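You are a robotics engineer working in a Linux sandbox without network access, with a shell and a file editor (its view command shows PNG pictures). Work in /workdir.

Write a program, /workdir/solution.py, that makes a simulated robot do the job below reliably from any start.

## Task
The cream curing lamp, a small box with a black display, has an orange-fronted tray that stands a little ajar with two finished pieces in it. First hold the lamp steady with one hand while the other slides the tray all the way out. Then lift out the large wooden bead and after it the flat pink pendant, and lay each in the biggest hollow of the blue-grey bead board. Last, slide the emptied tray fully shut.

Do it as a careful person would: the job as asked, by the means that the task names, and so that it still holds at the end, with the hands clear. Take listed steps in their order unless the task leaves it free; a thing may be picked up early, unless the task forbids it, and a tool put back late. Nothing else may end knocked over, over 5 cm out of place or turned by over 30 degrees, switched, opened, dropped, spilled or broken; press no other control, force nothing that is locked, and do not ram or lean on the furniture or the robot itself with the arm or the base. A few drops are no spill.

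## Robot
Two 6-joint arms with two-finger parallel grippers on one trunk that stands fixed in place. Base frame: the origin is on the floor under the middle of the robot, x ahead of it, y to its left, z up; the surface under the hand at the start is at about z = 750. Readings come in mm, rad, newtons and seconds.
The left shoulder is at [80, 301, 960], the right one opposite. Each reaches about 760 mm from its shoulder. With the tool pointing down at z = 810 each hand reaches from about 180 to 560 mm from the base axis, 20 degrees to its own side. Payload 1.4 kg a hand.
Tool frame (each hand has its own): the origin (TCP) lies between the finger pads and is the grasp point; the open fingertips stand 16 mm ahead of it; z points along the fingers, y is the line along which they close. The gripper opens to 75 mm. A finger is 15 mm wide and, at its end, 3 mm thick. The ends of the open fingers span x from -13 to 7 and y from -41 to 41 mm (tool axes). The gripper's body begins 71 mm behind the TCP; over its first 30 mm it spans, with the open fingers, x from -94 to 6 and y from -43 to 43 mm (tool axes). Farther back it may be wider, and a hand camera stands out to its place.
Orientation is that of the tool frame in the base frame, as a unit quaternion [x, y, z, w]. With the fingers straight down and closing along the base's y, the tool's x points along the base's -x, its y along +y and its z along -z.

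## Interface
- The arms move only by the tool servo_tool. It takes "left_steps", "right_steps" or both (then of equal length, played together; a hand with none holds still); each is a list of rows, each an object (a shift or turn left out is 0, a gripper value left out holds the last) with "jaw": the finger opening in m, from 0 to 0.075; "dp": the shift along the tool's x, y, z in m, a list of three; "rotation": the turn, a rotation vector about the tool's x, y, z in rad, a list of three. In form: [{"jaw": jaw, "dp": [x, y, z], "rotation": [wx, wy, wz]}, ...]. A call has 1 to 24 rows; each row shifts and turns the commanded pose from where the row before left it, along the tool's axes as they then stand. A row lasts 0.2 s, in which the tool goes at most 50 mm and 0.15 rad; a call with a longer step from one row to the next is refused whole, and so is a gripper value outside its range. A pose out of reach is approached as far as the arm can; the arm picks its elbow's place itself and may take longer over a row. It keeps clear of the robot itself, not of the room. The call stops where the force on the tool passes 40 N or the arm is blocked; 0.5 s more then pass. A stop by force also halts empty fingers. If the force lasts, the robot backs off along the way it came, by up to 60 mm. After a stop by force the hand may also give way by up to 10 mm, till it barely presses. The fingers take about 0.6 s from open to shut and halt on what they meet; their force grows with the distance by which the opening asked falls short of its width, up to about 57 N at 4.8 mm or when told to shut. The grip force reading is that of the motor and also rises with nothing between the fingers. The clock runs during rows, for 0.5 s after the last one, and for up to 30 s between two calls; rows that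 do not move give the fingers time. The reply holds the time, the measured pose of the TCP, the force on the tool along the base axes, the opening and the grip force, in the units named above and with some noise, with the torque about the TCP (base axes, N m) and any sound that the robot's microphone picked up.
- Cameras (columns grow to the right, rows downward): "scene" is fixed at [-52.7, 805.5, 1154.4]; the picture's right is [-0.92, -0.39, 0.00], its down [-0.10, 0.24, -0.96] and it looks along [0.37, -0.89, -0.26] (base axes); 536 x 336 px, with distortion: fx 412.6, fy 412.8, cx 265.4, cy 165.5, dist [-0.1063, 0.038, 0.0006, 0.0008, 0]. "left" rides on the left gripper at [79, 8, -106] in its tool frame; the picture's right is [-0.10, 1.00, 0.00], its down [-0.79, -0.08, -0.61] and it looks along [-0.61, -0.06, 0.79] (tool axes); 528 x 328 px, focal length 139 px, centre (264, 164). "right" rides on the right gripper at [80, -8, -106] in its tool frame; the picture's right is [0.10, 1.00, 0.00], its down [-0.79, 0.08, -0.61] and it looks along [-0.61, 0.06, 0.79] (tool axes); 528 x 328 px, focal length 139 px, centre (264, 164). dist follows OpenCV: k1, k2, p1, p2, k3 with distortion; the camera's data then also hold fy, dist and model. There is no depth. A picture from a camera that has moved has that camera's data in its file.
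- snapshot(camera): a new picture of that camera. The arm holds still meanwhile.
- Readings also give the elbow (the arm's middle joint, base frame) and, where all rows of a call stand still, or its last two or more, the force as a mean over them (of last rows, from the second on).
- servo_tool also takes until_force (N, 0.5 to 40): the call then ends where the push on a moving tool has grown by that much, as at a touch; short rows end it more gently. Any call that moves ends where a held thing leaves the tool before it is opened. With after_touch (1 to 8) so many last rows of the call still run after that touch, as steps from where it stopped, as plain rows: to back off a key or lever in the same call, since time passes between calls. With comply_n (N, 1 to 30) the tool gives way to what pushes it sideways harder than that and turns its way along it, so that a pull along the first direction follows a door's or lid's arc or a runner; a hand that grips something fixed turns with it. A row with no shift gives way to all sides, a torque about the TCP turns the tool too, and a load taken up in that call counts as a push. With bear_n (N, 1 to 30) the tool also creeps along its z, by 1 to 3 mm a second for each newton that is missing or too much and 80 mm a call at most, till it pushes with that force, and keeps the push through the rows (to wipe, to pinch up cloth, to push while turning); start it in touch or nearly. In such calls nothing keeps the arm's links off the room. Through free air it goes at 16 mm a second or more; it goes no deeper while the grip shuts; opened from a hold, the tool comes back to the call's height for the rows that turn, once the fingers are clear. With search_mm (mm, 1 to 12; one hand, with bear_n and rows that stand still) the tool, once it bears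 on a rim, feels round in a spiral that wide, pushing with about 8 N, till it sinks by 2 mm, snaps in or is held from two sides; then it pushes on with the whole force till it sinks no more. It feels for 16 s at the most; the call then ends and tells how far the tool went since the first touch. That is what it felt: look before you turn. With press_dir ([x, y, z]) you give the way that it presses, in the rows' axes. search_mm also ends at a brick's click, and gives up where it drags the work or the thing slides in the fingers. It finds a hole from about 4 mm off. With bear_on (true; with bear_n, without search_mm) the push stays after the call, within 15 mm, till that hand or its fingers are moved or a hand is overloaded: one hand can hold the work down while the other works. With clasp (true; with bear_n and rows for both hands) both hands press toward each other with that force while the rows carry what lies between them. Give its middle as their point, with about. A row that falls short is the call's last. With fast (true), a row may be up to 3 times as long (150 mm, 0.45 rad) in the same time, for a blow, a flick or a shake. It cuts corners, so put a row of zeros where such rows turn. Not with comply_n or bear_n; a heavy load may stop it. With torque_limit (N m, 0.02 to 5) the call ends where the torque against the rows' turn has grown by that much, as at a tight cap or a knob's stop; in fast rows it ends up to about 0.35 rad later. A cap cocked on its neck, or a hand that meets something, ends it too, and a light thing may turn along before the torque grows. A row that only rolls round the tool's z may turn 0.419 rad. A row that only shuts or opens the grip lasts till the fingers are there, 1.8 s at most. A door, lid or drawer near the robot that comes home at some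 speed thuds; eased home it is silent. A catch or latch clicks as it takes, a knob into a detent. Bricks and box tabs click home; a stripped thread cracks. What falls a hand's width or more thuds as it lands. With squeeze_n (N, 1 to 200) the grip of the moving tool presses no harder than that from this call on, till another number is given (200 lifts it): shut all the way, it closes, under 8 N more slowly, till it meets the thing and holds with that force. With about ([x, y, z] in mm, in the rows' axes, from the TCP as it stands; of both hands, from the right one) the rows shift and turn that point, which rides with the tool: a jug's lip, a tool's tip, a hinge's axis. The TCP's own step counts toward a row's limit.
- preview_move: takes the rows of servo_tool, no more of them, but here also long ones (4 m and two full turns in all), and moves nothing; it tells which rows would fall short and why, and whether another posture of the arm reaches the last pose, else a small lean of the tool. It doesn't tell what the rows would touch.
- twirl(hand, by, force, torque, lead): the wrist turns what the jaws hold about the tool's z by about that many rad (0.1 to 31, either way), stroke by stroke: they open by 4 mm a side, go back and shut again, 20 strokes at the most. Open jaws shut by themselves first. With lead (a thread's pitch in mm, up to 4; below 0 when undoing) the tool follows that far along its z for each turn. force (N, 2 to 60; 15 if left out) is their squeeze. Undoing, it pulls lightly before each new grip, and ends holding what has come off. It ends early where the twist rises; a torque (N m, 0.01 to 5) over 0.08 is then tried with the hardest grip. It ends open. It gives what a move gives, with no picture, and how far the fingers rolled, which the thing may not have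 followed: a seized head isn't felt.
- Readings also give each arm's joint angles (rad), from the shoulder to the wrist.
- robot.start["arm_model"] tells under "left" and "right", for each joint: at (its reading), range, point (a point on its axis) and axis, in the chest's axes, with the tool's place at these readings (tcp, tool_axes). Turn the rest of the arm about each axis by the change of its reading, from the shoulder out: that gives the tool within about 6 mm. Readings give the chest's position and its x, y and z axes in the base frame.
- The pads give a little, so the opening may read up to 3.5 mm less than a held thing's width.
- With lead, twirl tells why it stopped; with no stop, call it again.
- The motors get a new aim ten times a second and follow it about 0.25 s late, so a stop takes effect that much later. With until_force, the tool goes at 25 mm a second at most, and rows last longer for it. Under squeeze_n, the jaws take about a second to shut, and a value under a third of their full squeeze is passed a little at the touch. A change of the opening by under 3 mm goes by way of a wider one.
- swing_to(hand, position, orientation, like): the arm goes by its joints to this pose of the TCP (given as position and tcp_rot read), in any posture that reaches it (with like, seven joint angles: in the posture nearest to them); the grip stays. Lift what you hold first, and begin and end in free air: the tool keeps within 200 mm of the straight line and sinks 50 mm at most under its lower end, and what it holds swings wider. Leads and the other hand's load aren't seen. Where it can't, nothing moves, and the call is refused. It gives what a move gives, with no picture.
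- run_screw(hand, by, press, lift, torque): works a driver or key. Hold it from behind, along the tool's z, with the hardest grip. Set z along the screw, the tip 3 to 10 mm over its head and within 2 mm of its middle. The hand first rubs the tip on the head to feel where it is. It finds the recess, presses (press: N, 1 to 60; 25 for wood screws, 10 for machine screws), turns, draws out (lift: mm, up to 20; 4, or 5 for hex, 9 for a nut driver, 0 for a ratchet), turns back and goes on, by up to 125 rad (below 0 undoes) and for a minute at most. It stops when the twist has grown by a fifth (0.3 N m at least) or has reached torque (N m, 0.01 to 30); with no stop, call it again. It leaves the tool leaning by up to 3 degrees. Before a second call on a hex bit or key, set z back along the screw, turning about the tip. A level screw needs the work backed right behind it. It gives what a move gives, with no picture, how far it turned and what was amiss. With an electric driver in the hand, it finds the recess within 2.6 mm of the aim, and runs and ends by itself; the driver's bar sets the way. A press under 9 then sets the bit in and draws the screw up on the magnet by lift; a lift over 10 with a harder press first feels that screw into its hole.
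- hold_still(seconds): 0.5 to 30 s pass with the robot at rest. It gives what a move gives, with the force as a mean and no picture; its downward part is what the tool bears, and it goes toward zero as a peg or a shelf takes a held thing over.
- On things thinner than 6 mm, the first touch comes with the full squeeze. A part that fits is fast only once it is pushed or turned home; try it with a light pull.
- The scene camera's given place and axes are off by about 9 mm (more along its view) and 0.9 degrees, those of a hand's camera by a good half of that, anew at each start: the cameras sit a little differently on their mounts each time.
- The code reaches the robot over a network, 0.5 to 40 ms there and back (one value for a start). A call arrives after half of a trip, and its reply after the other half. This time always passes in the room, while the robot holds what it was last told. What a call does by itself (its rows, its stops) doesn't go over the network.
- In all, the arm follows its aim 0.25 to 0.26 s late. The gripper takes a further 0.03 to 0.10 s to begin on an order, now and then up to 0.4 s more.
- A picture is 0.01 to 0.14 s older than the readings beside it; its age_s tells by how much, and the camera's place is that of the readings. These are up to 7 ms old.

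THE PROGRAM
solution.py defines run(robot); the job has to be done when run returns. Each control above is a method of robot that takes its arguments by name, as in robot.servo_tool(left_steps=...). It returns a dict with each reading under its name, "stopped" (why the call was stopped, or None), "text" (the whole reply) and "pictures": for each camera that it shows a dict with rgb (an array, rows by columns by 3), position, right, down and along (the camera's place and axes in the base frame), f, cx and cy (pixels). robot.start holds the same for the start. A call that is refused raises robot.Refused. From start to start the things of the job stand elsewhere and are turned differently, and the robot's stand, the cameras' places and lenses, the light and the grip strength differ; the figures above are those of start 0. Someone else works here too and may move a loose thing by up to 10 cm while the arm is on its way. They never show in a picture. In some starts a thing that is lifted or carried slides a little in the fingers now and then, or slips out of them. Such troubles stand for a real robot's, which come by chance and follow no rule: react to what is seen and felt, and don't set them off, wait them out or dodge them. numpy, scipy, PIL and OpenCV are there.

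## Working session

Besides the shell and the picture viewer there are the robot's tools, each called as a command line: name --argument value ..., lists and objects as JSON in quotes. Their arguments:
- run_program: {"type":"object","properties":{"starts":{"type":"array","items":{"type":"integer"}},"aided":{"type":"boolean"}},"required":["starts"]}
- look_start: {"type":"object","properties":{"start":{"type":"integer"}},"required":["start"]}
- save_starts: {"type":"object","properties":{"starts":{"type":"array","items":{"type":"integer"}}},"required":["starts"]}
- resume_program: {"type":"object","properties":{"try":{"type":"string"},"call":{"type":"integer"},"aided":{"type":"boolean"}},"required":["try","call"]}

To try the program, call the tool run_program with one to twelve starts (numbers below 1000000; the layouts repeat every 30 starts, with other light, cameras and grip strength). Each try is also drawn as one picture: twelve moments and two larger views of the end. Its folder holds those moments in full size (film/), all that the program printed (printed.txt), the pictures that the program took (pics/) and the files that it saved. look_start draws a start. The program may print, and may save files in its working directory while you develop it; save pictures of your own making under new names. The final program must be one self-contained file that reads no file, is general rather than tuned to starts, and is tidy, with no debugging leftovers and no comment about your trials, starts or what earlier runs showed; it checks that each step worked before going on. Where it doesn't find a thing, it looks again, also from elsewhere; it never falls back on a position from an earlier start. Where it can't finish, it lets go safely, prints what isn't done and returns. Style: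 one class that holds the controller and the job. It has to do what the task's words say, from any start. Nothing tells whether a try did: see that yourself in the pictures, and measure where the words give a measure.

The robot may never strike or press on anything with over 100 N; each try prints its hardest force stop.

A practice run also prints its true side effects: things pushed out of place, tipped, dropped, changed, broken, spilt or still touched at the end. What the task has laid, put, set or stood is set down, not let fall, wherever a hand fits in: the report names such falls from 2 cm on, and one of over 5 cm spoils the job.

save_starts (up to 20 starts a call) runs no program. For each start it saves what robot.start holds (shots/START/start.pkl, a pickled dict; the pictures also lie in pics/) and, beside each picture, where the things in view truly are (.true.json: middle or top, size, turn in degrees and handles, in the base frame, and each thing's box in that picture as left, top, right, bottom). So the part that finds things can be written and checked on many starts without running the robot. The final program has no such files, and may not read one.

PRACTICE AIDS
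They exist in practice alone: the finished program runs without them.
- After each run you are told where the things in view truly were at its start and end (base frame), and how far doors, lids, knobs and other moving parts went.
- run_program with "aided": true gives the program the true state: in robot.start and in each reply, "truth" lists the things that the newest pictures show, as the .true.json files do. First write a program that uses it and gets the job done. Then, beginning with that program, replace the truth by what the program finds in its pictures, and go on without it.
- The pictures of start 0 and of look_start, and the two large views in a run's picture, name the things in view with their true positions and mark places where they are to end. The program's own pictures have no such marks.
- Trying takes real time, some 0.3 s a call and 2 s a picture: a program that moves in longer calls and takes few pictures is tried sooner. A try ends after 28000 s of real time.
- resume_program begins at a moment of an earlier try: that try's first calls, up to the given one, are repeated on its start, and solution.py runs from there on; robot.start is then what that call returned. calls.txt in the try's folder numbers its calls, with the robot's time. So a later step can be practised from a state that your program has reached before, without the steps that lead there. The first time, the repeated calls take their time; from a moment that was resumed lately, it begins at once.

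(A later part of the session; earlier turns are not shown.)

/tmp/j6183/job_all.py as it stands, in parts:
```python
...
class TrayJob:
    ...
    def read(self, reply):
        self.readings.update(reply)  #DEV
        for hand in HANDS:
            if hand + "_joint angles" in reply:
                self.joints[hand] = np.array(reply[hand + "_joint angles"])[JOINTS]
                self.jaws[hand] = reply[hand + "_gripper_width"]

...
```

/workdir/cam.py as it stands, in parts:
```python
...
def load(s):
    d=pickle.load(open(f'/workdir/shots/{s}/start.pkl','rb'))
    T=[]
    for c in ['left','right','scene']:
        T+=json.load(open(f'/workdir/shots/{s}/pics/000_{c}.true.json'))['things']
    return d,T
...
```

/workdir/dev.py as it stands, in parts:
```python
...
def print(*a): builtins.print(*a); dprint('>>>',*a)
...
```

View /tmp/a.png

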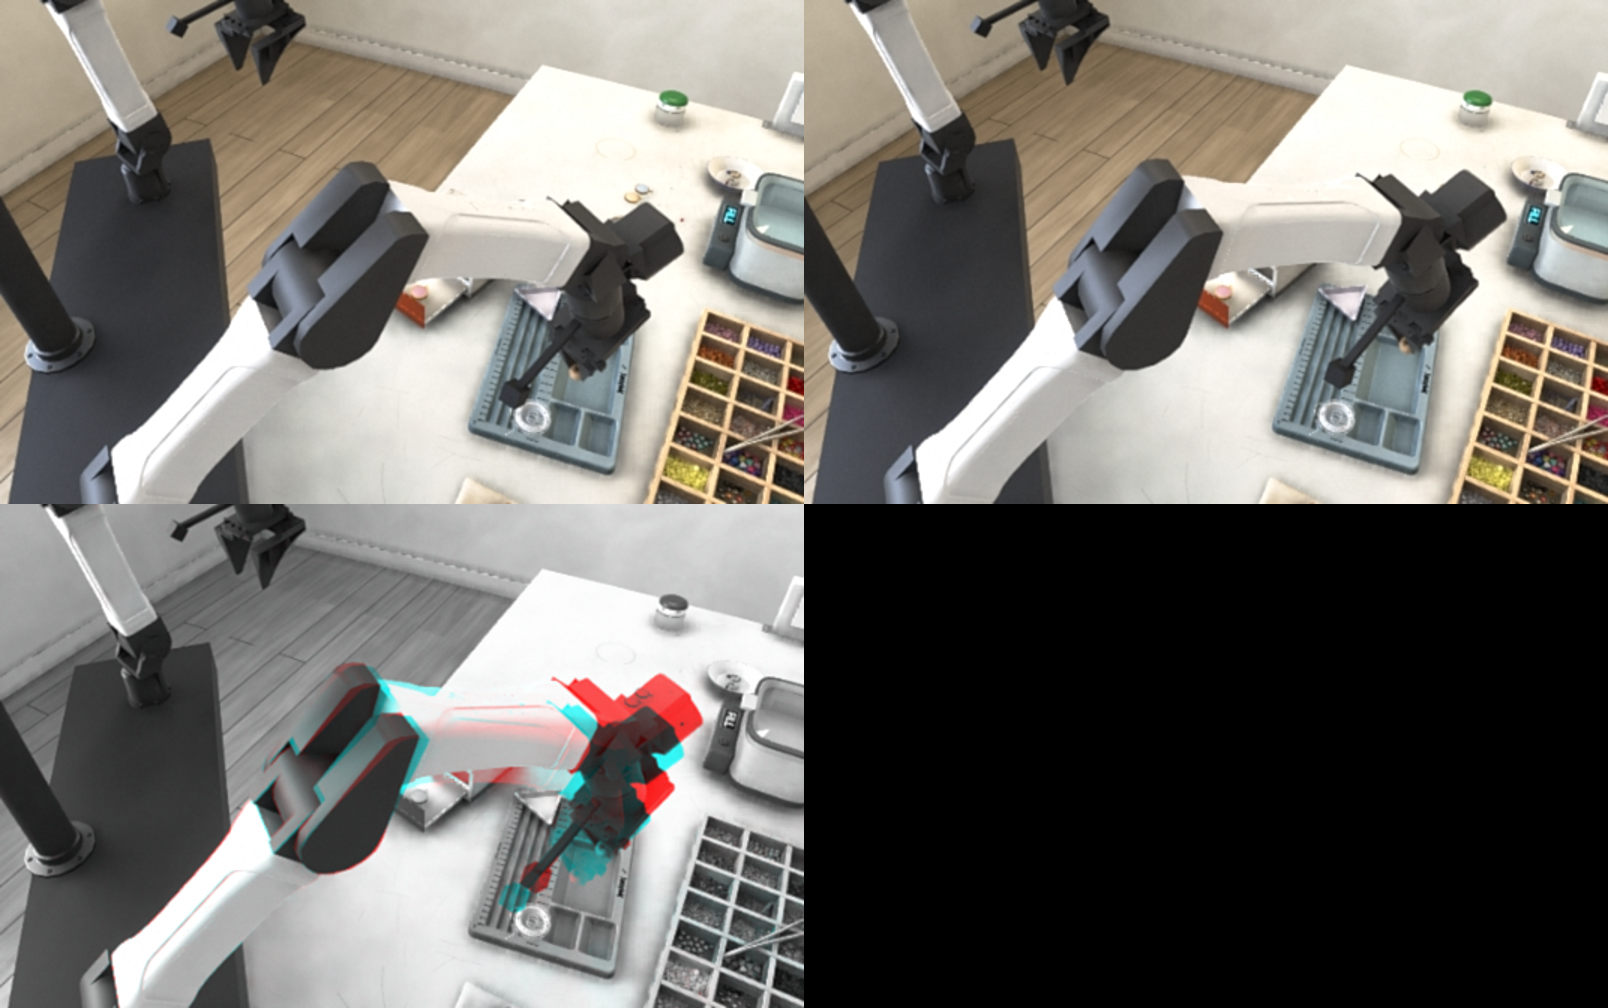

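```bash
cd /workdir && cat > t43.py <<'EOF'
import pickle,glob,sys,numpy as np,re
np.set_printoptions(suppress=True,precision=0,linewidth=200)
for f in sorted(sum([glob.glob(f'runs/{p}_*/log.pkl') for p in sys.argv[1:]],[])):
    log=pickle.load(open(f,'rb')); e={'left':[], 'right':[]}; out=[]; lo=99
    txt={int(m.group(1)):m.group(2) for m in re.finditer(r'\[(\d+) t\d+\] see (\w+ \w+ \S+ \S+)',open(f.replace('log.pkl','dev.txt')).read())}
    for i,(n,k,r) in enumerate(log):
        if n=='servo_tool':
            h=list(k)[0].split('_')[0]; e[h].append((r['time_s'],np.degrees(r[h+'_joint angles'][3]))); lo=min(lo,e[h][-1][1])
        if n=='snapshot' and k['camera'] in e and i in txt:
            E=[x[1] for x in e[k['camera']][-2:]]
            if E and min(E)<50: out.append('%s:%s'%('>'.join('%.0f'%x for x in E),txt[i].split()[2][0]+txt[i].split('/')[-1]))
    print(f.split('/')[1],'min %.0f'%lo,*out)
EOF
python3 t43.py 017 018 019 020
```

```text
017_start0 min 39 46:Od8 46>49:Od1 49>49:Od5 48>47:Od3 47>53:Od2 47>39:Od4 39>51:-d4g 42>62:Od5 52>48:Od1 48>58:-d1g 47>43:Od0 43>52:-d4g 43>45:Od9 45>56:Od2 110>47:-d0g 47>51:-d5g
017_start1 min 35 48:Od6 48>45:Od25 57>50:Od3 50>48:Od3 48>43:Od7 43>53:Od12 44>44:Od8 44>55:Od1 63>49:Od5 49>59:Od4 57>41:Od2 41>52:Od7 44>35:-d11g 47>61:Od2
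017_start20 min 49 82>49:Od4
017_start27 min 45 48>45:Od2 45>54:Od2
018_start10 min 50
018_start11 min 41 48:Od3 87>44:Od4 44>56:Od1 41>57:-d0 84>45:-d9g
018_start3 min 31 52>49:Od5 123>34:Od16 34>47:Od25 31>48:-d0 48>91:Od4 40>40:Od3 40>50:-d4 40>50:-d4 40>45:-d0 45>86:Od3 47>45:-d0 45>45:-d0
018_start4 min 59
018_start6 min 29 47:Od3 47>50:Od6 109>50:Od3 50>55:Od2 94>47:Od10 47>58:Od4 61>42:Od16 42>65:Od9 70>49:-d0 52>34:-d0 34>109:Od3 54>44:-d0g 81>34:-d0 109>36:-d0 36>47:-d8 47>29:-d0 29>62:Od1 62>41:-d0 41>43:-d0 43>41:-d0 41>58:Od3 51>48:Od2 48>91:Od4 91>45:Od6 45>31:-d0 31>48:-d1 48>34:-d0 109>48:-d13 109>33:-d0 33>53:Od3 109>49:Od3 109>40:-d0 40>56:Od2 56>34:-d0 34>58:-d128 58>33:-d0 33>44:-d0 44>59:Od1 59>42:-d1 43>43:Od3 43>34:-d0 34>53:-d2 50>38:-d0 109>37:-d0 37>40:-d0 40>35:-d0 109>49:Od1 109>36:-d0 36>44:-d1 44>38:-d0 38>60:Od3 52>43:Od5 43>49:-d0 49>39:-d0 109>48:Od5 48>39:-d0g 63>35:-d0g 35>47:Od2 47>37:-d0g 37>66:-d121 33>35:-d0g 35>49:Od0
018_start7 min 33 52>40:Od5 109>41:Od3 101>47:Od1 47>58:Od6 97>33:Od6 33>47:Od6 35>50:-d12g 109>50:Od4 50>49:-d7g
018_start8 min 41 47:Od0 47>59:Od10 46>45:Od41 68>50:Od14 53>43:Od9 43>53:-d0 41>55:Od7 55>42:Od9 42>52:-d4 42>79:Od6
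018_start9 min 48 56>48:Od4 83>49:-d0 49>71:Od2
019_start13 min 44 52>50:Od8 70>50:-d3 104>44:Od2 44>55:Od4 49>50:-d0
019_start14 min 26 45:Od22 45>42:Od6 70>47:Od12 52>47:Od12 47>52:Od2 57>42:Od2 42>52:Od11 43>46:-d6g 58>31:-d263 110>44:Od2 110>30:-d189 44>110:-d5 110>44:Od1 110>31:-d291 31>48:-d40 31>48:-d27 26>49:-d51 49>51:-d5 51>44:-d0 110>48:-d5g 48>45:-d41g
019_start15 min 24 29>25:Od7 25>39:Od6 24>102:Od7 47>86:Od4
019_start16 min 29 108>47:Od4 109>47:Od3 47>55:Od3 55>40:Od6 109>47:Od2 47>52:Od3 76>46:Od11 33>32:Od11 32>42:-d8g 29>109:Od11 110>47:-d1 36>33:Od4 33>46:-d4g 34>108:Od5 68>50:Od5
019_start17 min 35 45:Od7 49>36:Od3 36>46:Od2 35>45:Od6 45>57:Od4 45>50:-d0 108>50:Od9 50>55:-d9 47>42:Od2 42>55:Od2 43>49:-d0 108>43:-d0 43>46:-d0
019_start18 min 41 70>43:Od27 109>44:Od3 44>47:Od12 47>41:Od5 53>48:Od1 48>54:Od8 51>46:Od2 84>41:Od21 41>52:Od5 48>60:Od12 60>41:Od2 60>41:Od1 41>53:-d3g 42>110:Od11 53>48:Od10
019_start19 min 33 87>46:Od4 74>33:Od7 60>46:Od2 46>53:Od3 72>47:Od12 45>46:Od2 45>45:Od12 45>53:-d8g 43>111:Od9 47>88:Od2
019_start6 min 43 47:Od4 47>50:Od7 82>43:Od1 48>48:Od5
020_start13 min 38 46>50:-d4 40>82:Od13 82>49:-d0 39>50:Od7 44>56:Od5 57>47:-d0g 109>50:Od6 50>62:Od7
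020_start14 min 19 45:Od23 45>46:Od6 76>48:Od14 50>47:Od15 47>52:Od1 109>36:-d13 36>42:-d15 20>44:-d43 109>40:Od9 108>41:Od7 41>52:Od5 43>43:-d0 43>49:Od2 59>29:-d46 40>110:-d5 110>44:Od3 111>28:-d81 28>48:-d31 28>48:-d124 19>51:-d52g 51>49:-d54 49>45:-d1 109>46:-d1 46>47:-d0
020_start21 min 46 50>49:Od3 49>47:Od5 47>80:Od10 52>46:-d0 46>77:Od7 106>49:Od12 49>121:Od4
020_start22 min 43 63>43:Od4 43>54:Od2 45>48:-d3 48>50:Od17 50>64:Od15
020_start23 min 54
020_start24 min 40 41>40:Od8 40>53:Od8 41>48:-d0 48>92:Od6
020_start25 min 17 53>48:Od5 48>48:Od1 60>49:Od36 108>44:Od10 26>19:Od6 19>40:-d25g 30>30:Od3 30>41:-d4g 33>29:Od2 29>41:-d5g 17>72:Od6 73>44:Od10 65>47:Od2 81>36:Od6 36>49:Od3 35>45:-d5g 57>46:-d0
020_start26 min 38 46:Od5 49>52:Od108 51>44:Od17 44>52:Od3 40>60:Od4 60>50:-d0 50>46:Od7 46>57:-d13 46>57:-d12 47>45:-d0 45>63:-d3 63>38:-d16g 108>47:-d0 76>48:-d0
```

```bash
cd /workdir && wc -l src/*.py dev.py m1.py mk.sh ed.py sh.sh && cat mk.sh ed.py sh.sh m1.py dev.py && cat src/a_head.py src/b_geom.py
```

```text
   64 src/a_head.py
  199 src/b_geom.py
  319 src/c_vision.py
  259 src/d_est.py
  224 src/e_move.py
  240 src/f_tray.py
  288 src/g_piece.py
    4 src/z_tail.py
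   40 dev.py
    1 m1.py
    1 mk.sh
    4 ed.py
    2 sh.sh
 1645 total
cat src/[a-y]_*.py dev.py $1 > solution.py; python3 -m py_compile solution.py
def sub(f,a,b):
    f='/workdir/src/'+f; s=open(f).read(); assert s.count(a)==1,(f,a,s.count(a)); open(f,'w').write(s.replace(a,b))
def cut(f,a,b,new):
    f='/workdir/src/'+f; s=open(f).read(); i=s.index(a); j=s.index(b,i) if b else len(s); open(f,'w').write(s[:i]+new+s[j:])
# brief log of a run
sed -e "s/ \['.*//" -e 's/miss(lamp axes) //' -e 's/ loop None//' runs/$1/dev.txt | cut -c1-${2:-150} | grep -v " see \|piece.* --"
def dev_main(J): J.run()


import pickle, traceback, builtins
np.set_printoptions(suppress=True, precision=1, linewidth=200)
DEVLOG=open('dev.txt','w')
def dprint(*a): builtins.print(*a,file=DEVLOG,flush=True)
def print(*a): builtins.print(*a); dprint('>>>',*a)
class Logged:
    def __init__(s, r): s.r=r; s.start=r.start; s.Refused=r.Refused; s.log=[('start',{},r.start)]; s.truth={}; s.moves=[]; s.now=[]; s.take(r.start)
    def take(s,r):
        if r.get('pictures'): s.now=r.get('truth',[]) or []
        for t in r.get('truth',[]) or []: s.truth[t['name']]=t
    def __getattr__(s,n):
        def f(**k):
            r=getattr(s.r,n)(**k); s.log.append((n,k,r)); s.take(r)
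            if r.get('stopped') or 'sound' in r['text'] or 'short' in r['text']: dprint('  !!',len(s.log)-1,n,r.get('stopped'),[l for l in r['text'].split('\n') if not l.startswith(('left_','right_','chest','time','truth'))][:4])
            return r
        return f
class DevJob(TrayJob):
    def say(s,*a): dprint('[%d t%.0f]'%(len(s.robot.log)-1,s.readings['time_s']),*[round(float(x),1) if isinstance(x,float) else x for x in a])
    def snap(s): return {'state':s.state.copy(),'travel':s.travel,'cov':s.covariance.copy(),'found':set(s.found)}
    def note(s,view,thing,fit):
        s.say('see',view.camera,thing,'OK' if fit else '--',' '.join('%.2f/%d/%.2f/d%.0f%s'%(f.quality,f.support,f.likeness,f.d2,'g'*int(f.grazing)) for f in s.fits if f is fit or f is s.fits[0]),*(('trav',fit and fit.travel and float(fit.travel),s.robot.truth.get('uv lamp tray',{}).get('now')) if thing=='lamp' else ()))
        s.robot.log.append(('state',{'thing':thing,'ok':bool(fit)},s.snap()))
    def note2(s,tag,hand,goal):
        s.say(tag,hand,'miss(lamp axes)',s.miss(hand,goal)@s.frame('lamp')[:3,:3],'F',np.array(s.readings[hand+'_contact_force'])@s.frame('lamp')[:3,:3],'slant',slant(goal)/DEG,'w',s.jaws[hand])
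        s.robot.log.append(('note',{'tag':tag,'hand':hand},{'goal':goal,'tool':s.tool(hand),**s.snap()}))
    def note4(s,hand,before,path,slack):
        s.robot.moves.append(dict(i=len(s.robot.log)-1,hand=hand,q0=before[0],c0=before[1],s0=before[2],path=path,slack=slack,q=s.joints[hand],c=s.command[hand],s=s.sides[hand],off=s.offsets(hand).copy(),held=bool(s.holds(hand)),lamp=s.frame('lamp')))
    def note3(s,view,name,place,places,near,radius):
        T=[np.array(t['centre']) for t in s.robot.now if t['name']==('large wooden bead' if name=='bead' else 'resin pendant')]
        e=min([s.where(place)-t for t in T],key=np.linalg.norm) if place and T else None
        sh=[' '.join('%.2f'%x for x in h[1:]) for h in getattr(view,'shapes',[]) if h[0]==name]
        s.say('piece',view.camera,name,*((place.on,place.at,'loop',place.loop and place.loop/DEG,'err',e,len(places)) if place else ('--',)),sh[:3])
        s.robot.log.append(('piece',{'name':name,'near':near,'radius':radius,'place':place and vars(place).copy()},s.snap()))
def run(robot):
    R=Logged(robot); J=DevJob(R)
    try: dev_main(J)
    except Exception: print(traceback.format_exc())
    finally: pickle.dump(R.log,open('log.pkl','wb')); pickle.dump(R.moves,open('moves.pkl','wb'))
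"""Open the curing lamp's tray, lay its bead and pendant in the bead board, and shut it again.

Known outlines (fingers, lamp, board) are fitted to the pictures.  A Kalman filter turns these
fits into the places of the lamp and the board and into the errors of joints and camera mounts.
Hand poses come from a random search over reach and clearance.  Units are mm and rad.
"""
from types import SimpleNamespace

import cv2
import numpy as np
from scipy.ndimage import gaussian_filter1d, map_coordinates
from scipy.spatial.transform import Rotation

DEG = np.pi / 180
TABLE = 750.0
HANDS = ("left", "right")
OTHER = {"left": "right", "right": "left"}
JOINTS = [0, 1, 3, 4, 5, 6]

# The beam that carries the arms, and the post that it sits on.
BEAM = np.array([[-90.0, -440.0, 788.0], [152.0, 440.0, 854.0]])
POST = np.array([[-45.0, -40.0, 0.0], [45.0, 40.0, 1600.0]])

# Lamp frame: on the table under the lamp's middle; the tray slides out along -y.
LAMP_TOP = 79.0
DISPLAY_FRAME = (-50.35, 6.39, -43.34, -16.54)
DISPLAY = (-46.37, 2.33, -39.27, -20.73)
LAMP_MARKS = [(-22.0, -30.0, LAMP_TOP + 1), (40.0, -30.0, LAMP_TOP + 1), (0.0, 40.0, LAMP_TOP + 1)]
START_KEY = (40.0, -30.0, 9.16)
SCREWS = [(x, y, 3.9) for x in (-63.05, 63.05) for y in (-48.0, 48.0)]
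LAMP_BODY = np.array([[-75.0, -60.0, 0.0], [75.0, 60.0, LAMP_TOP]])
PANEL = np.array([[-64.2, -64.16, 11.8], [64.2, -60.84, 57.1]])
KNOB = np.array([[-8.0, -85.0, 26.0], [8.0, -64.0, 42.0]])
PAN = np.array([[-57.0, -61.0, 11.0], [57.0, 45.0, 20.0]])
TRAY_FLOOR = 14.0
TRAY_STROKE = 95.0

# Board frame: on the table under the board's middle; the hollows lie toward +y.
BOARD_TOP = 15.0
BOARD = (-135.0, 135.0, -93.5, 93.5)
BIG_HOLLOW = (-58.5, 58.5, -1.4, 77.9)
SMALL_HOLLOWS = [(*x, *y) for x in ((-119.5, -63.0), (63.0, 119.5)) for y in ((-1.0, 40.1), (44.7, 86.0))]
GROOVES = (-122.0, 122.0, -74.2, -21.3)
HOLLOW_FLOOR = 4.0
BIG_FLOOR = (-54.5, 54.5, 13.8, 75.8)
TOPS = {"lamp": LAMP_TOP, "board": BOARD_TOP}

# Width; height and radius of the coloured part; how far above its rest the fingertips aim to grip it.
PIECES = {"bead": SimpleNamespace(width=19.0, middle=7.0, radius=9.2, lift=3.5),
          "pendant": SimpleNamespace(width=27.0, middle=4.0, radius=11.7, lift=0.5)}

# Height of the fingertips on the way from place to place: above the lamp and the jars.
TRANSIT = TABLE + 108.0
# Where a hand camera sees best, past its fingers: the angle downward from its axis.
SIGHT = -0.47
HOOK_JAW = 40.0
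SQUEEZE = 12.0
LEANS = np.linspace(-0.1, 0.6, 8)
# A plan that costs more than this is out of reach or too tight.
COST_LIMIT = 12.0

# Slices of the filter's state.
STATE = {"left joints": slice(0, 6), "right joints": slice(6, 12), "left": slice(12, 18),
         "right": slice(18, 24), "scene": slice(24, 30), "lamp": slice(30, 36), "board": slice(36, 42)}


# ---------------------------------------------------------------- geometry

def pose(x=0.0, y=0.0, z=0.0, yaw=0.0, pitch=0.0, roll=0.0):
    """4x4 poses from numbers or arrays."""
    v = np.stack(np.broadcast_arrays(x, y, z, yaw, pitch, roll), -1).astype(float)
    frames = np.zeros(v.shape[:-1] + (4, 4))
    turns = Rotation.from_euler("ZYX", v[..., 3:].reshape(-1, 3)).as_matrix()
    frames[..., :3, :3] = turns.reshape(v.shape[:-1] + (3, 3))
    frames[..., :3, 3] = v[..., :3]
    frames[..., 3, 3] = 1.0
    return frames


def from_axes(axes, origin):
    frame = pose(*origin)
    frame[:3, :3] = Rotation.from_matrix(np.transpose(axes)).as_matrix()
    return frame


def from_twist(twist):
    return from_axes(Rotation.from_rotvec(twist[3:6]).as_matrix().T, twist[:3])


def twist_between(a, b):
    """Shift and rotation vector that lead from pose a to pose b, in a's axes."""
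    step = np.linalg.solve(a, b)
    return np.r_[step[:3, 3], Rotation.from_matrix(step[:3, :3]).as_rotvec()]


def carry(frame, points):
    """Points given in a frame (or in a stack of frames), expressed in its parent."""
    points = np.asarray(points, float)
    origin = frame[..., :3, 3]
    return points @ np.swapaxes(frame[..., :3, :3], -1, -2) + (origin[..., None, :] if points.ndim > 1 else origin)


def local(frame, points):
    return (np.asarray(points, float) - frame[:3, 3]) @ frame[:3, :3]


def wrap(angle):
    return (angle + np.pi) % (2 * np.pi) - np.pi


def within(area, x, y, grow=0.0):
    return (x > area[0] - grow) & (x < area[1] + grow) & (y > area[2] - grow) & (y < area[3] + grow)


def block(area, bottom, top):
    return np.array([[area[0], area[2], bottom], [area[1], area[3], top]])


def resting(on, thing, x, y, z):
    """A place for a piece: what it lies on, and where in that thing's frame."""
    return SimpleNamespace(on=on, thing=thing, at=np.array([x, y, z], float), loop=None, room=None)


def slid(box, travel):
    return box - [0.0, travel, 0.0]


def box_distance(points, box, rounding=0.0):
    """Signed distance of points from a box with rounded edges."""
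    out = np.abs(points - box.mean(0)) - ((box[1] - box[0]) / 2 - rounding)
    return np.linalg.norm(np.maximum(out, 0), axis=-1) + np.minimum(out.max(-1), 0) - rounding


def behind_box(points, eye, box):
    """Whether the box stands between each point and the eye."""
    ray = eye - points + 1e-9
    a, b = (box[0] - points) / ray, (box[1] - points) / ray
    enter, leave = np.minimum(a, b).max(-1), np.maximum(a, b).min(-1)
    return (enter < leave) & (leave > 0.01) & (enter < 1)


# ---------------------------------------------------------------- arms

def arm_model(start, hand):
    model = start["arm_model"][hand]
    chest = from_axes(start["chest axes"], start["chest position"])
    points = carry(chest, np.array(model["point"])[JOINTS])
    axes = np.array(model["axis"])[JOINTS] @ chest[:3, :3].T
    axes /= np.linalg.norm(axes, axis=1, keepdims=True)
    screws = np.zeros((6, 4, 4))
    screws[:, :3, :3] = np.cross(np.eye(3), axes[:, None])
    screws[:, :3, 3] = np.cross(points, axes)
    return SimpleNamespace(at=np.array(model["at"])[JOINTS], limits=np.array(model["range"])[JOINTS].T,
                           points=points, axes=axes, screws=screws, base=points[0, :2],
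                           tool=chest @ from_axes(model["tool_axes"], model["tcp"]))


def forward(arm, q):
    """Tool pose, joint points and joint axes at the angles q (..., 6)."""
    frame = np.broadcast_to(np.eye(4), q.shape[:-1] + (4, 4))
    points, axes = [], []
    for i, screw in enumerate(arm.screws):
        points.append(carry(frame, arm.points[i]))
        axes.append(frame[..., :3, :3] @ arm.axes[i])
        angle = (q[..., i] - arm.at[i])[..., None, None]
        frame = frame @ (np.eye(4) + np.sin(angle) * screw + (1 - np.cos(angle)) * (screw @ screw))
    return frame @ arm.tool, np.stack(points, -2), np.stack(axes, -2)


def inverse(arm, goal, q=None, margin=0.0):
    """Joint angles for tool poses (..., 4, 4), and how far they miss."""
    if q is None:
        wrist = carry(goal, WRIST)[..., :2] - arm.base
        azimuth = np.arctan2(wrist[..., 1], wrist[..., 0])
        roll = wrap(azimuth - np.arctan2(-goal[..., 1, 0], -goal[..., 0, 0]))
        q = np.zeros(azimuth.shape + (6,)) + [0.0, 0.6, 1.3, 1.1, np.pi / 2, 0.0]
        q[..., 0], q[..., 5] = azimuth * arm.axes[0, 2], roll * arm.axes[0, 2]
    for _ in range(14):
        q = np.clip(q, arm.limits[0] + margin, arm.limits[1] - margin)
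        tool, points, axes = forward(arm, q)
        turn = np.cross(tool[..., :3, :3], goal[..., :3, :3], axis=-2).sum(-1) / 2
        error = np.concatenate([goal[..., :3, 3] - tool[..., :3, 3], 200 * turn], -1)
        rows = np.concatenate([np.cross(axes, tool[..., None, :3, 3] - points), 200 * axes], -1)
        step = np.linalg.solve(rows @ np.swapaxes(rows, -1, -2) + 60 * np.eye(6), rows @ error[..., None])[..., 0]
        reached, q = q, q + step / np.maximum(1, np.abs(step).max(-1, keepdims=True) / 0.4)
    return reached, np.linalg.norm(error, axis=-1)


def joint_lags(arm, q):
    """By how much the joints trail their command: by friction, either way, and by the arm's weight."""
    reach = np.linalg.norm(forward(arm, q)[0][:2, 3] - arm.base)
    drag = np.array([0.2, 0.15 + reach / 900, 0.05 + reach / 1600, 0.2, 0.25, 0.25])
    sag = np.array([0.0, 0.0, -reach / 2500, 0.0, 0.0, 0.0])
    return drag * DEG, sag * DEG


def joint_errors(arm, q):
    """Covariance of errors of the joints that turn the tool by some degrees, yet shift it by millimetres only."""
    tool, points, axes = forward(arm, q)
    shifts = np.cross(axes, tool[:3, 3] - points) / 7.0
    return np.linalg.inv(shifts @ shifts.T + np.eye(6) / (2 * DEG) ** 2)


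def eased(steps):
    """Shares of a way of so many steps that set off and arrive slowly."""
    return (1 - np.cos(np.linspace(0, np.pi, int(1.3 * steps) + 2)[1:])) / 2


# Tool frame: the wrist centre, and the middle of the rounded fingertips.
WRIST = (-44.0, 0.0, -166.0)
TIP = (1.5, 0.0, 11.0)
TIP_RADIUS = 5.0
# Sections of a finger: z, x of its sloping edge, thickness.
FINGER = np.array([[16, -1, 2.5], [12, -4.2, 3], [4, -11.6, 4.2], [-6, -20.2, 5.8], [-16, -29.3, 8],
                   [-26, -39, 12], [-40, -60, 18], [-50, -90, 23], [-68, -90, 30]])
# Spheres (x, y, z, radius) that cover the gripper's body, the wrist and the camera.
HAND_SPHERES = np.array([[x, y, -73, 24] for x in (-72, -44, -16) for y in (-32, 0, 32)]
                        + [[-44, 0, -115, 35], [-44, 0, -150, 35], [10, 0, -133, 14], [35, 0, -133, 14],
                           [58, 0, -133, 14], [82, 0, -122, 27]], float)


def finger_points(jaw, count=16):
    """Points along the four long edges of both fingers, shaped (2, n, 3)."""
    z = 16 - 84 * np.linspace(0, 1, count) ** 1.7
    slope, thick = (np.interp(-z, -FINGER[:, 0], FINGER[:, i]) for i in (1, 2))
    flat = np.interp(z, [12, 16], [7, 4])
    finger = np.vstack([np.c_[x, jaw / 2 + y, z] for x in (flat, slope) for y in (0 * z, thick)])
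    return np.stack([finger, finger * [1, -1, 1]])


def arm_spheres(arm, q):
    """Centres and radii of spheres that cover an arm but for its fingertips."""
    tool, points, axes = forward(arm, q)
    shoulder, elbow, pitch = (points[..., i, :] for i in (1, 2, 3))
    links = [a + t * (b - a) for a, b in ((shoulder, elbow), (elbow, pitch)) for t in (0.25, 0.5, 0.75, 1.0)]
    motors = [carry(tool, WRIST) + reach * axes[..., 4, :] for reach in (0.0, 50.0)]
    centres = np.concatenate([carry(tool, HAND_SPHERES[:, :3]), np.stack(links + motors, -2)], -2)
    return centres, np.r_[HAND_SPHERES[:, 3], [40, 40, 40, 52, 42, 42, 42, 48], 42, 44]


def tool_pose(x, y, z, yaw, lean=0.0, tilt=0.0, point=TIP):
    """The tool with a point of it at x, y, z: fingers down, camera looking toward yaw, leaning that way."""
    return pose(x, y, z, yaw, -lean, tilt) @ np.diag([-1.0, 1, -1, 1]) @ pose(*(-np.array(point)))


def raised(goal, height=TRANSIT):
    """The tool straight above a pose, with its fingertips at that height."""
    return pose(z=height - carry(goal, TIP)[..., 2]) @ goal


def slant(goal):
    return np.arccos(np.clip(-goal[..., 2, 2], -1, 1))


def crowding(gap, wanted):
    """Cost of a clearance: none from the wanted gap on, too much at touch."""
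    return 1.5 * COST_LIMIT * (np.maximum(wanted - gap, 0) / wanted) ** 2


def sphere_gap(a, b):
    """Least distance between two sets of spheres (centres, radii)."""
    squares = (a[0] ** 2).sum(-1)[..., None] + (b[0] ** 2).sum(-1) - 2 * a[0] @ b[0].T
    return (np.sqrt(np.maximum(squares, 0)) - a[1][:, None] - b[1]).min((-1, -2))
```

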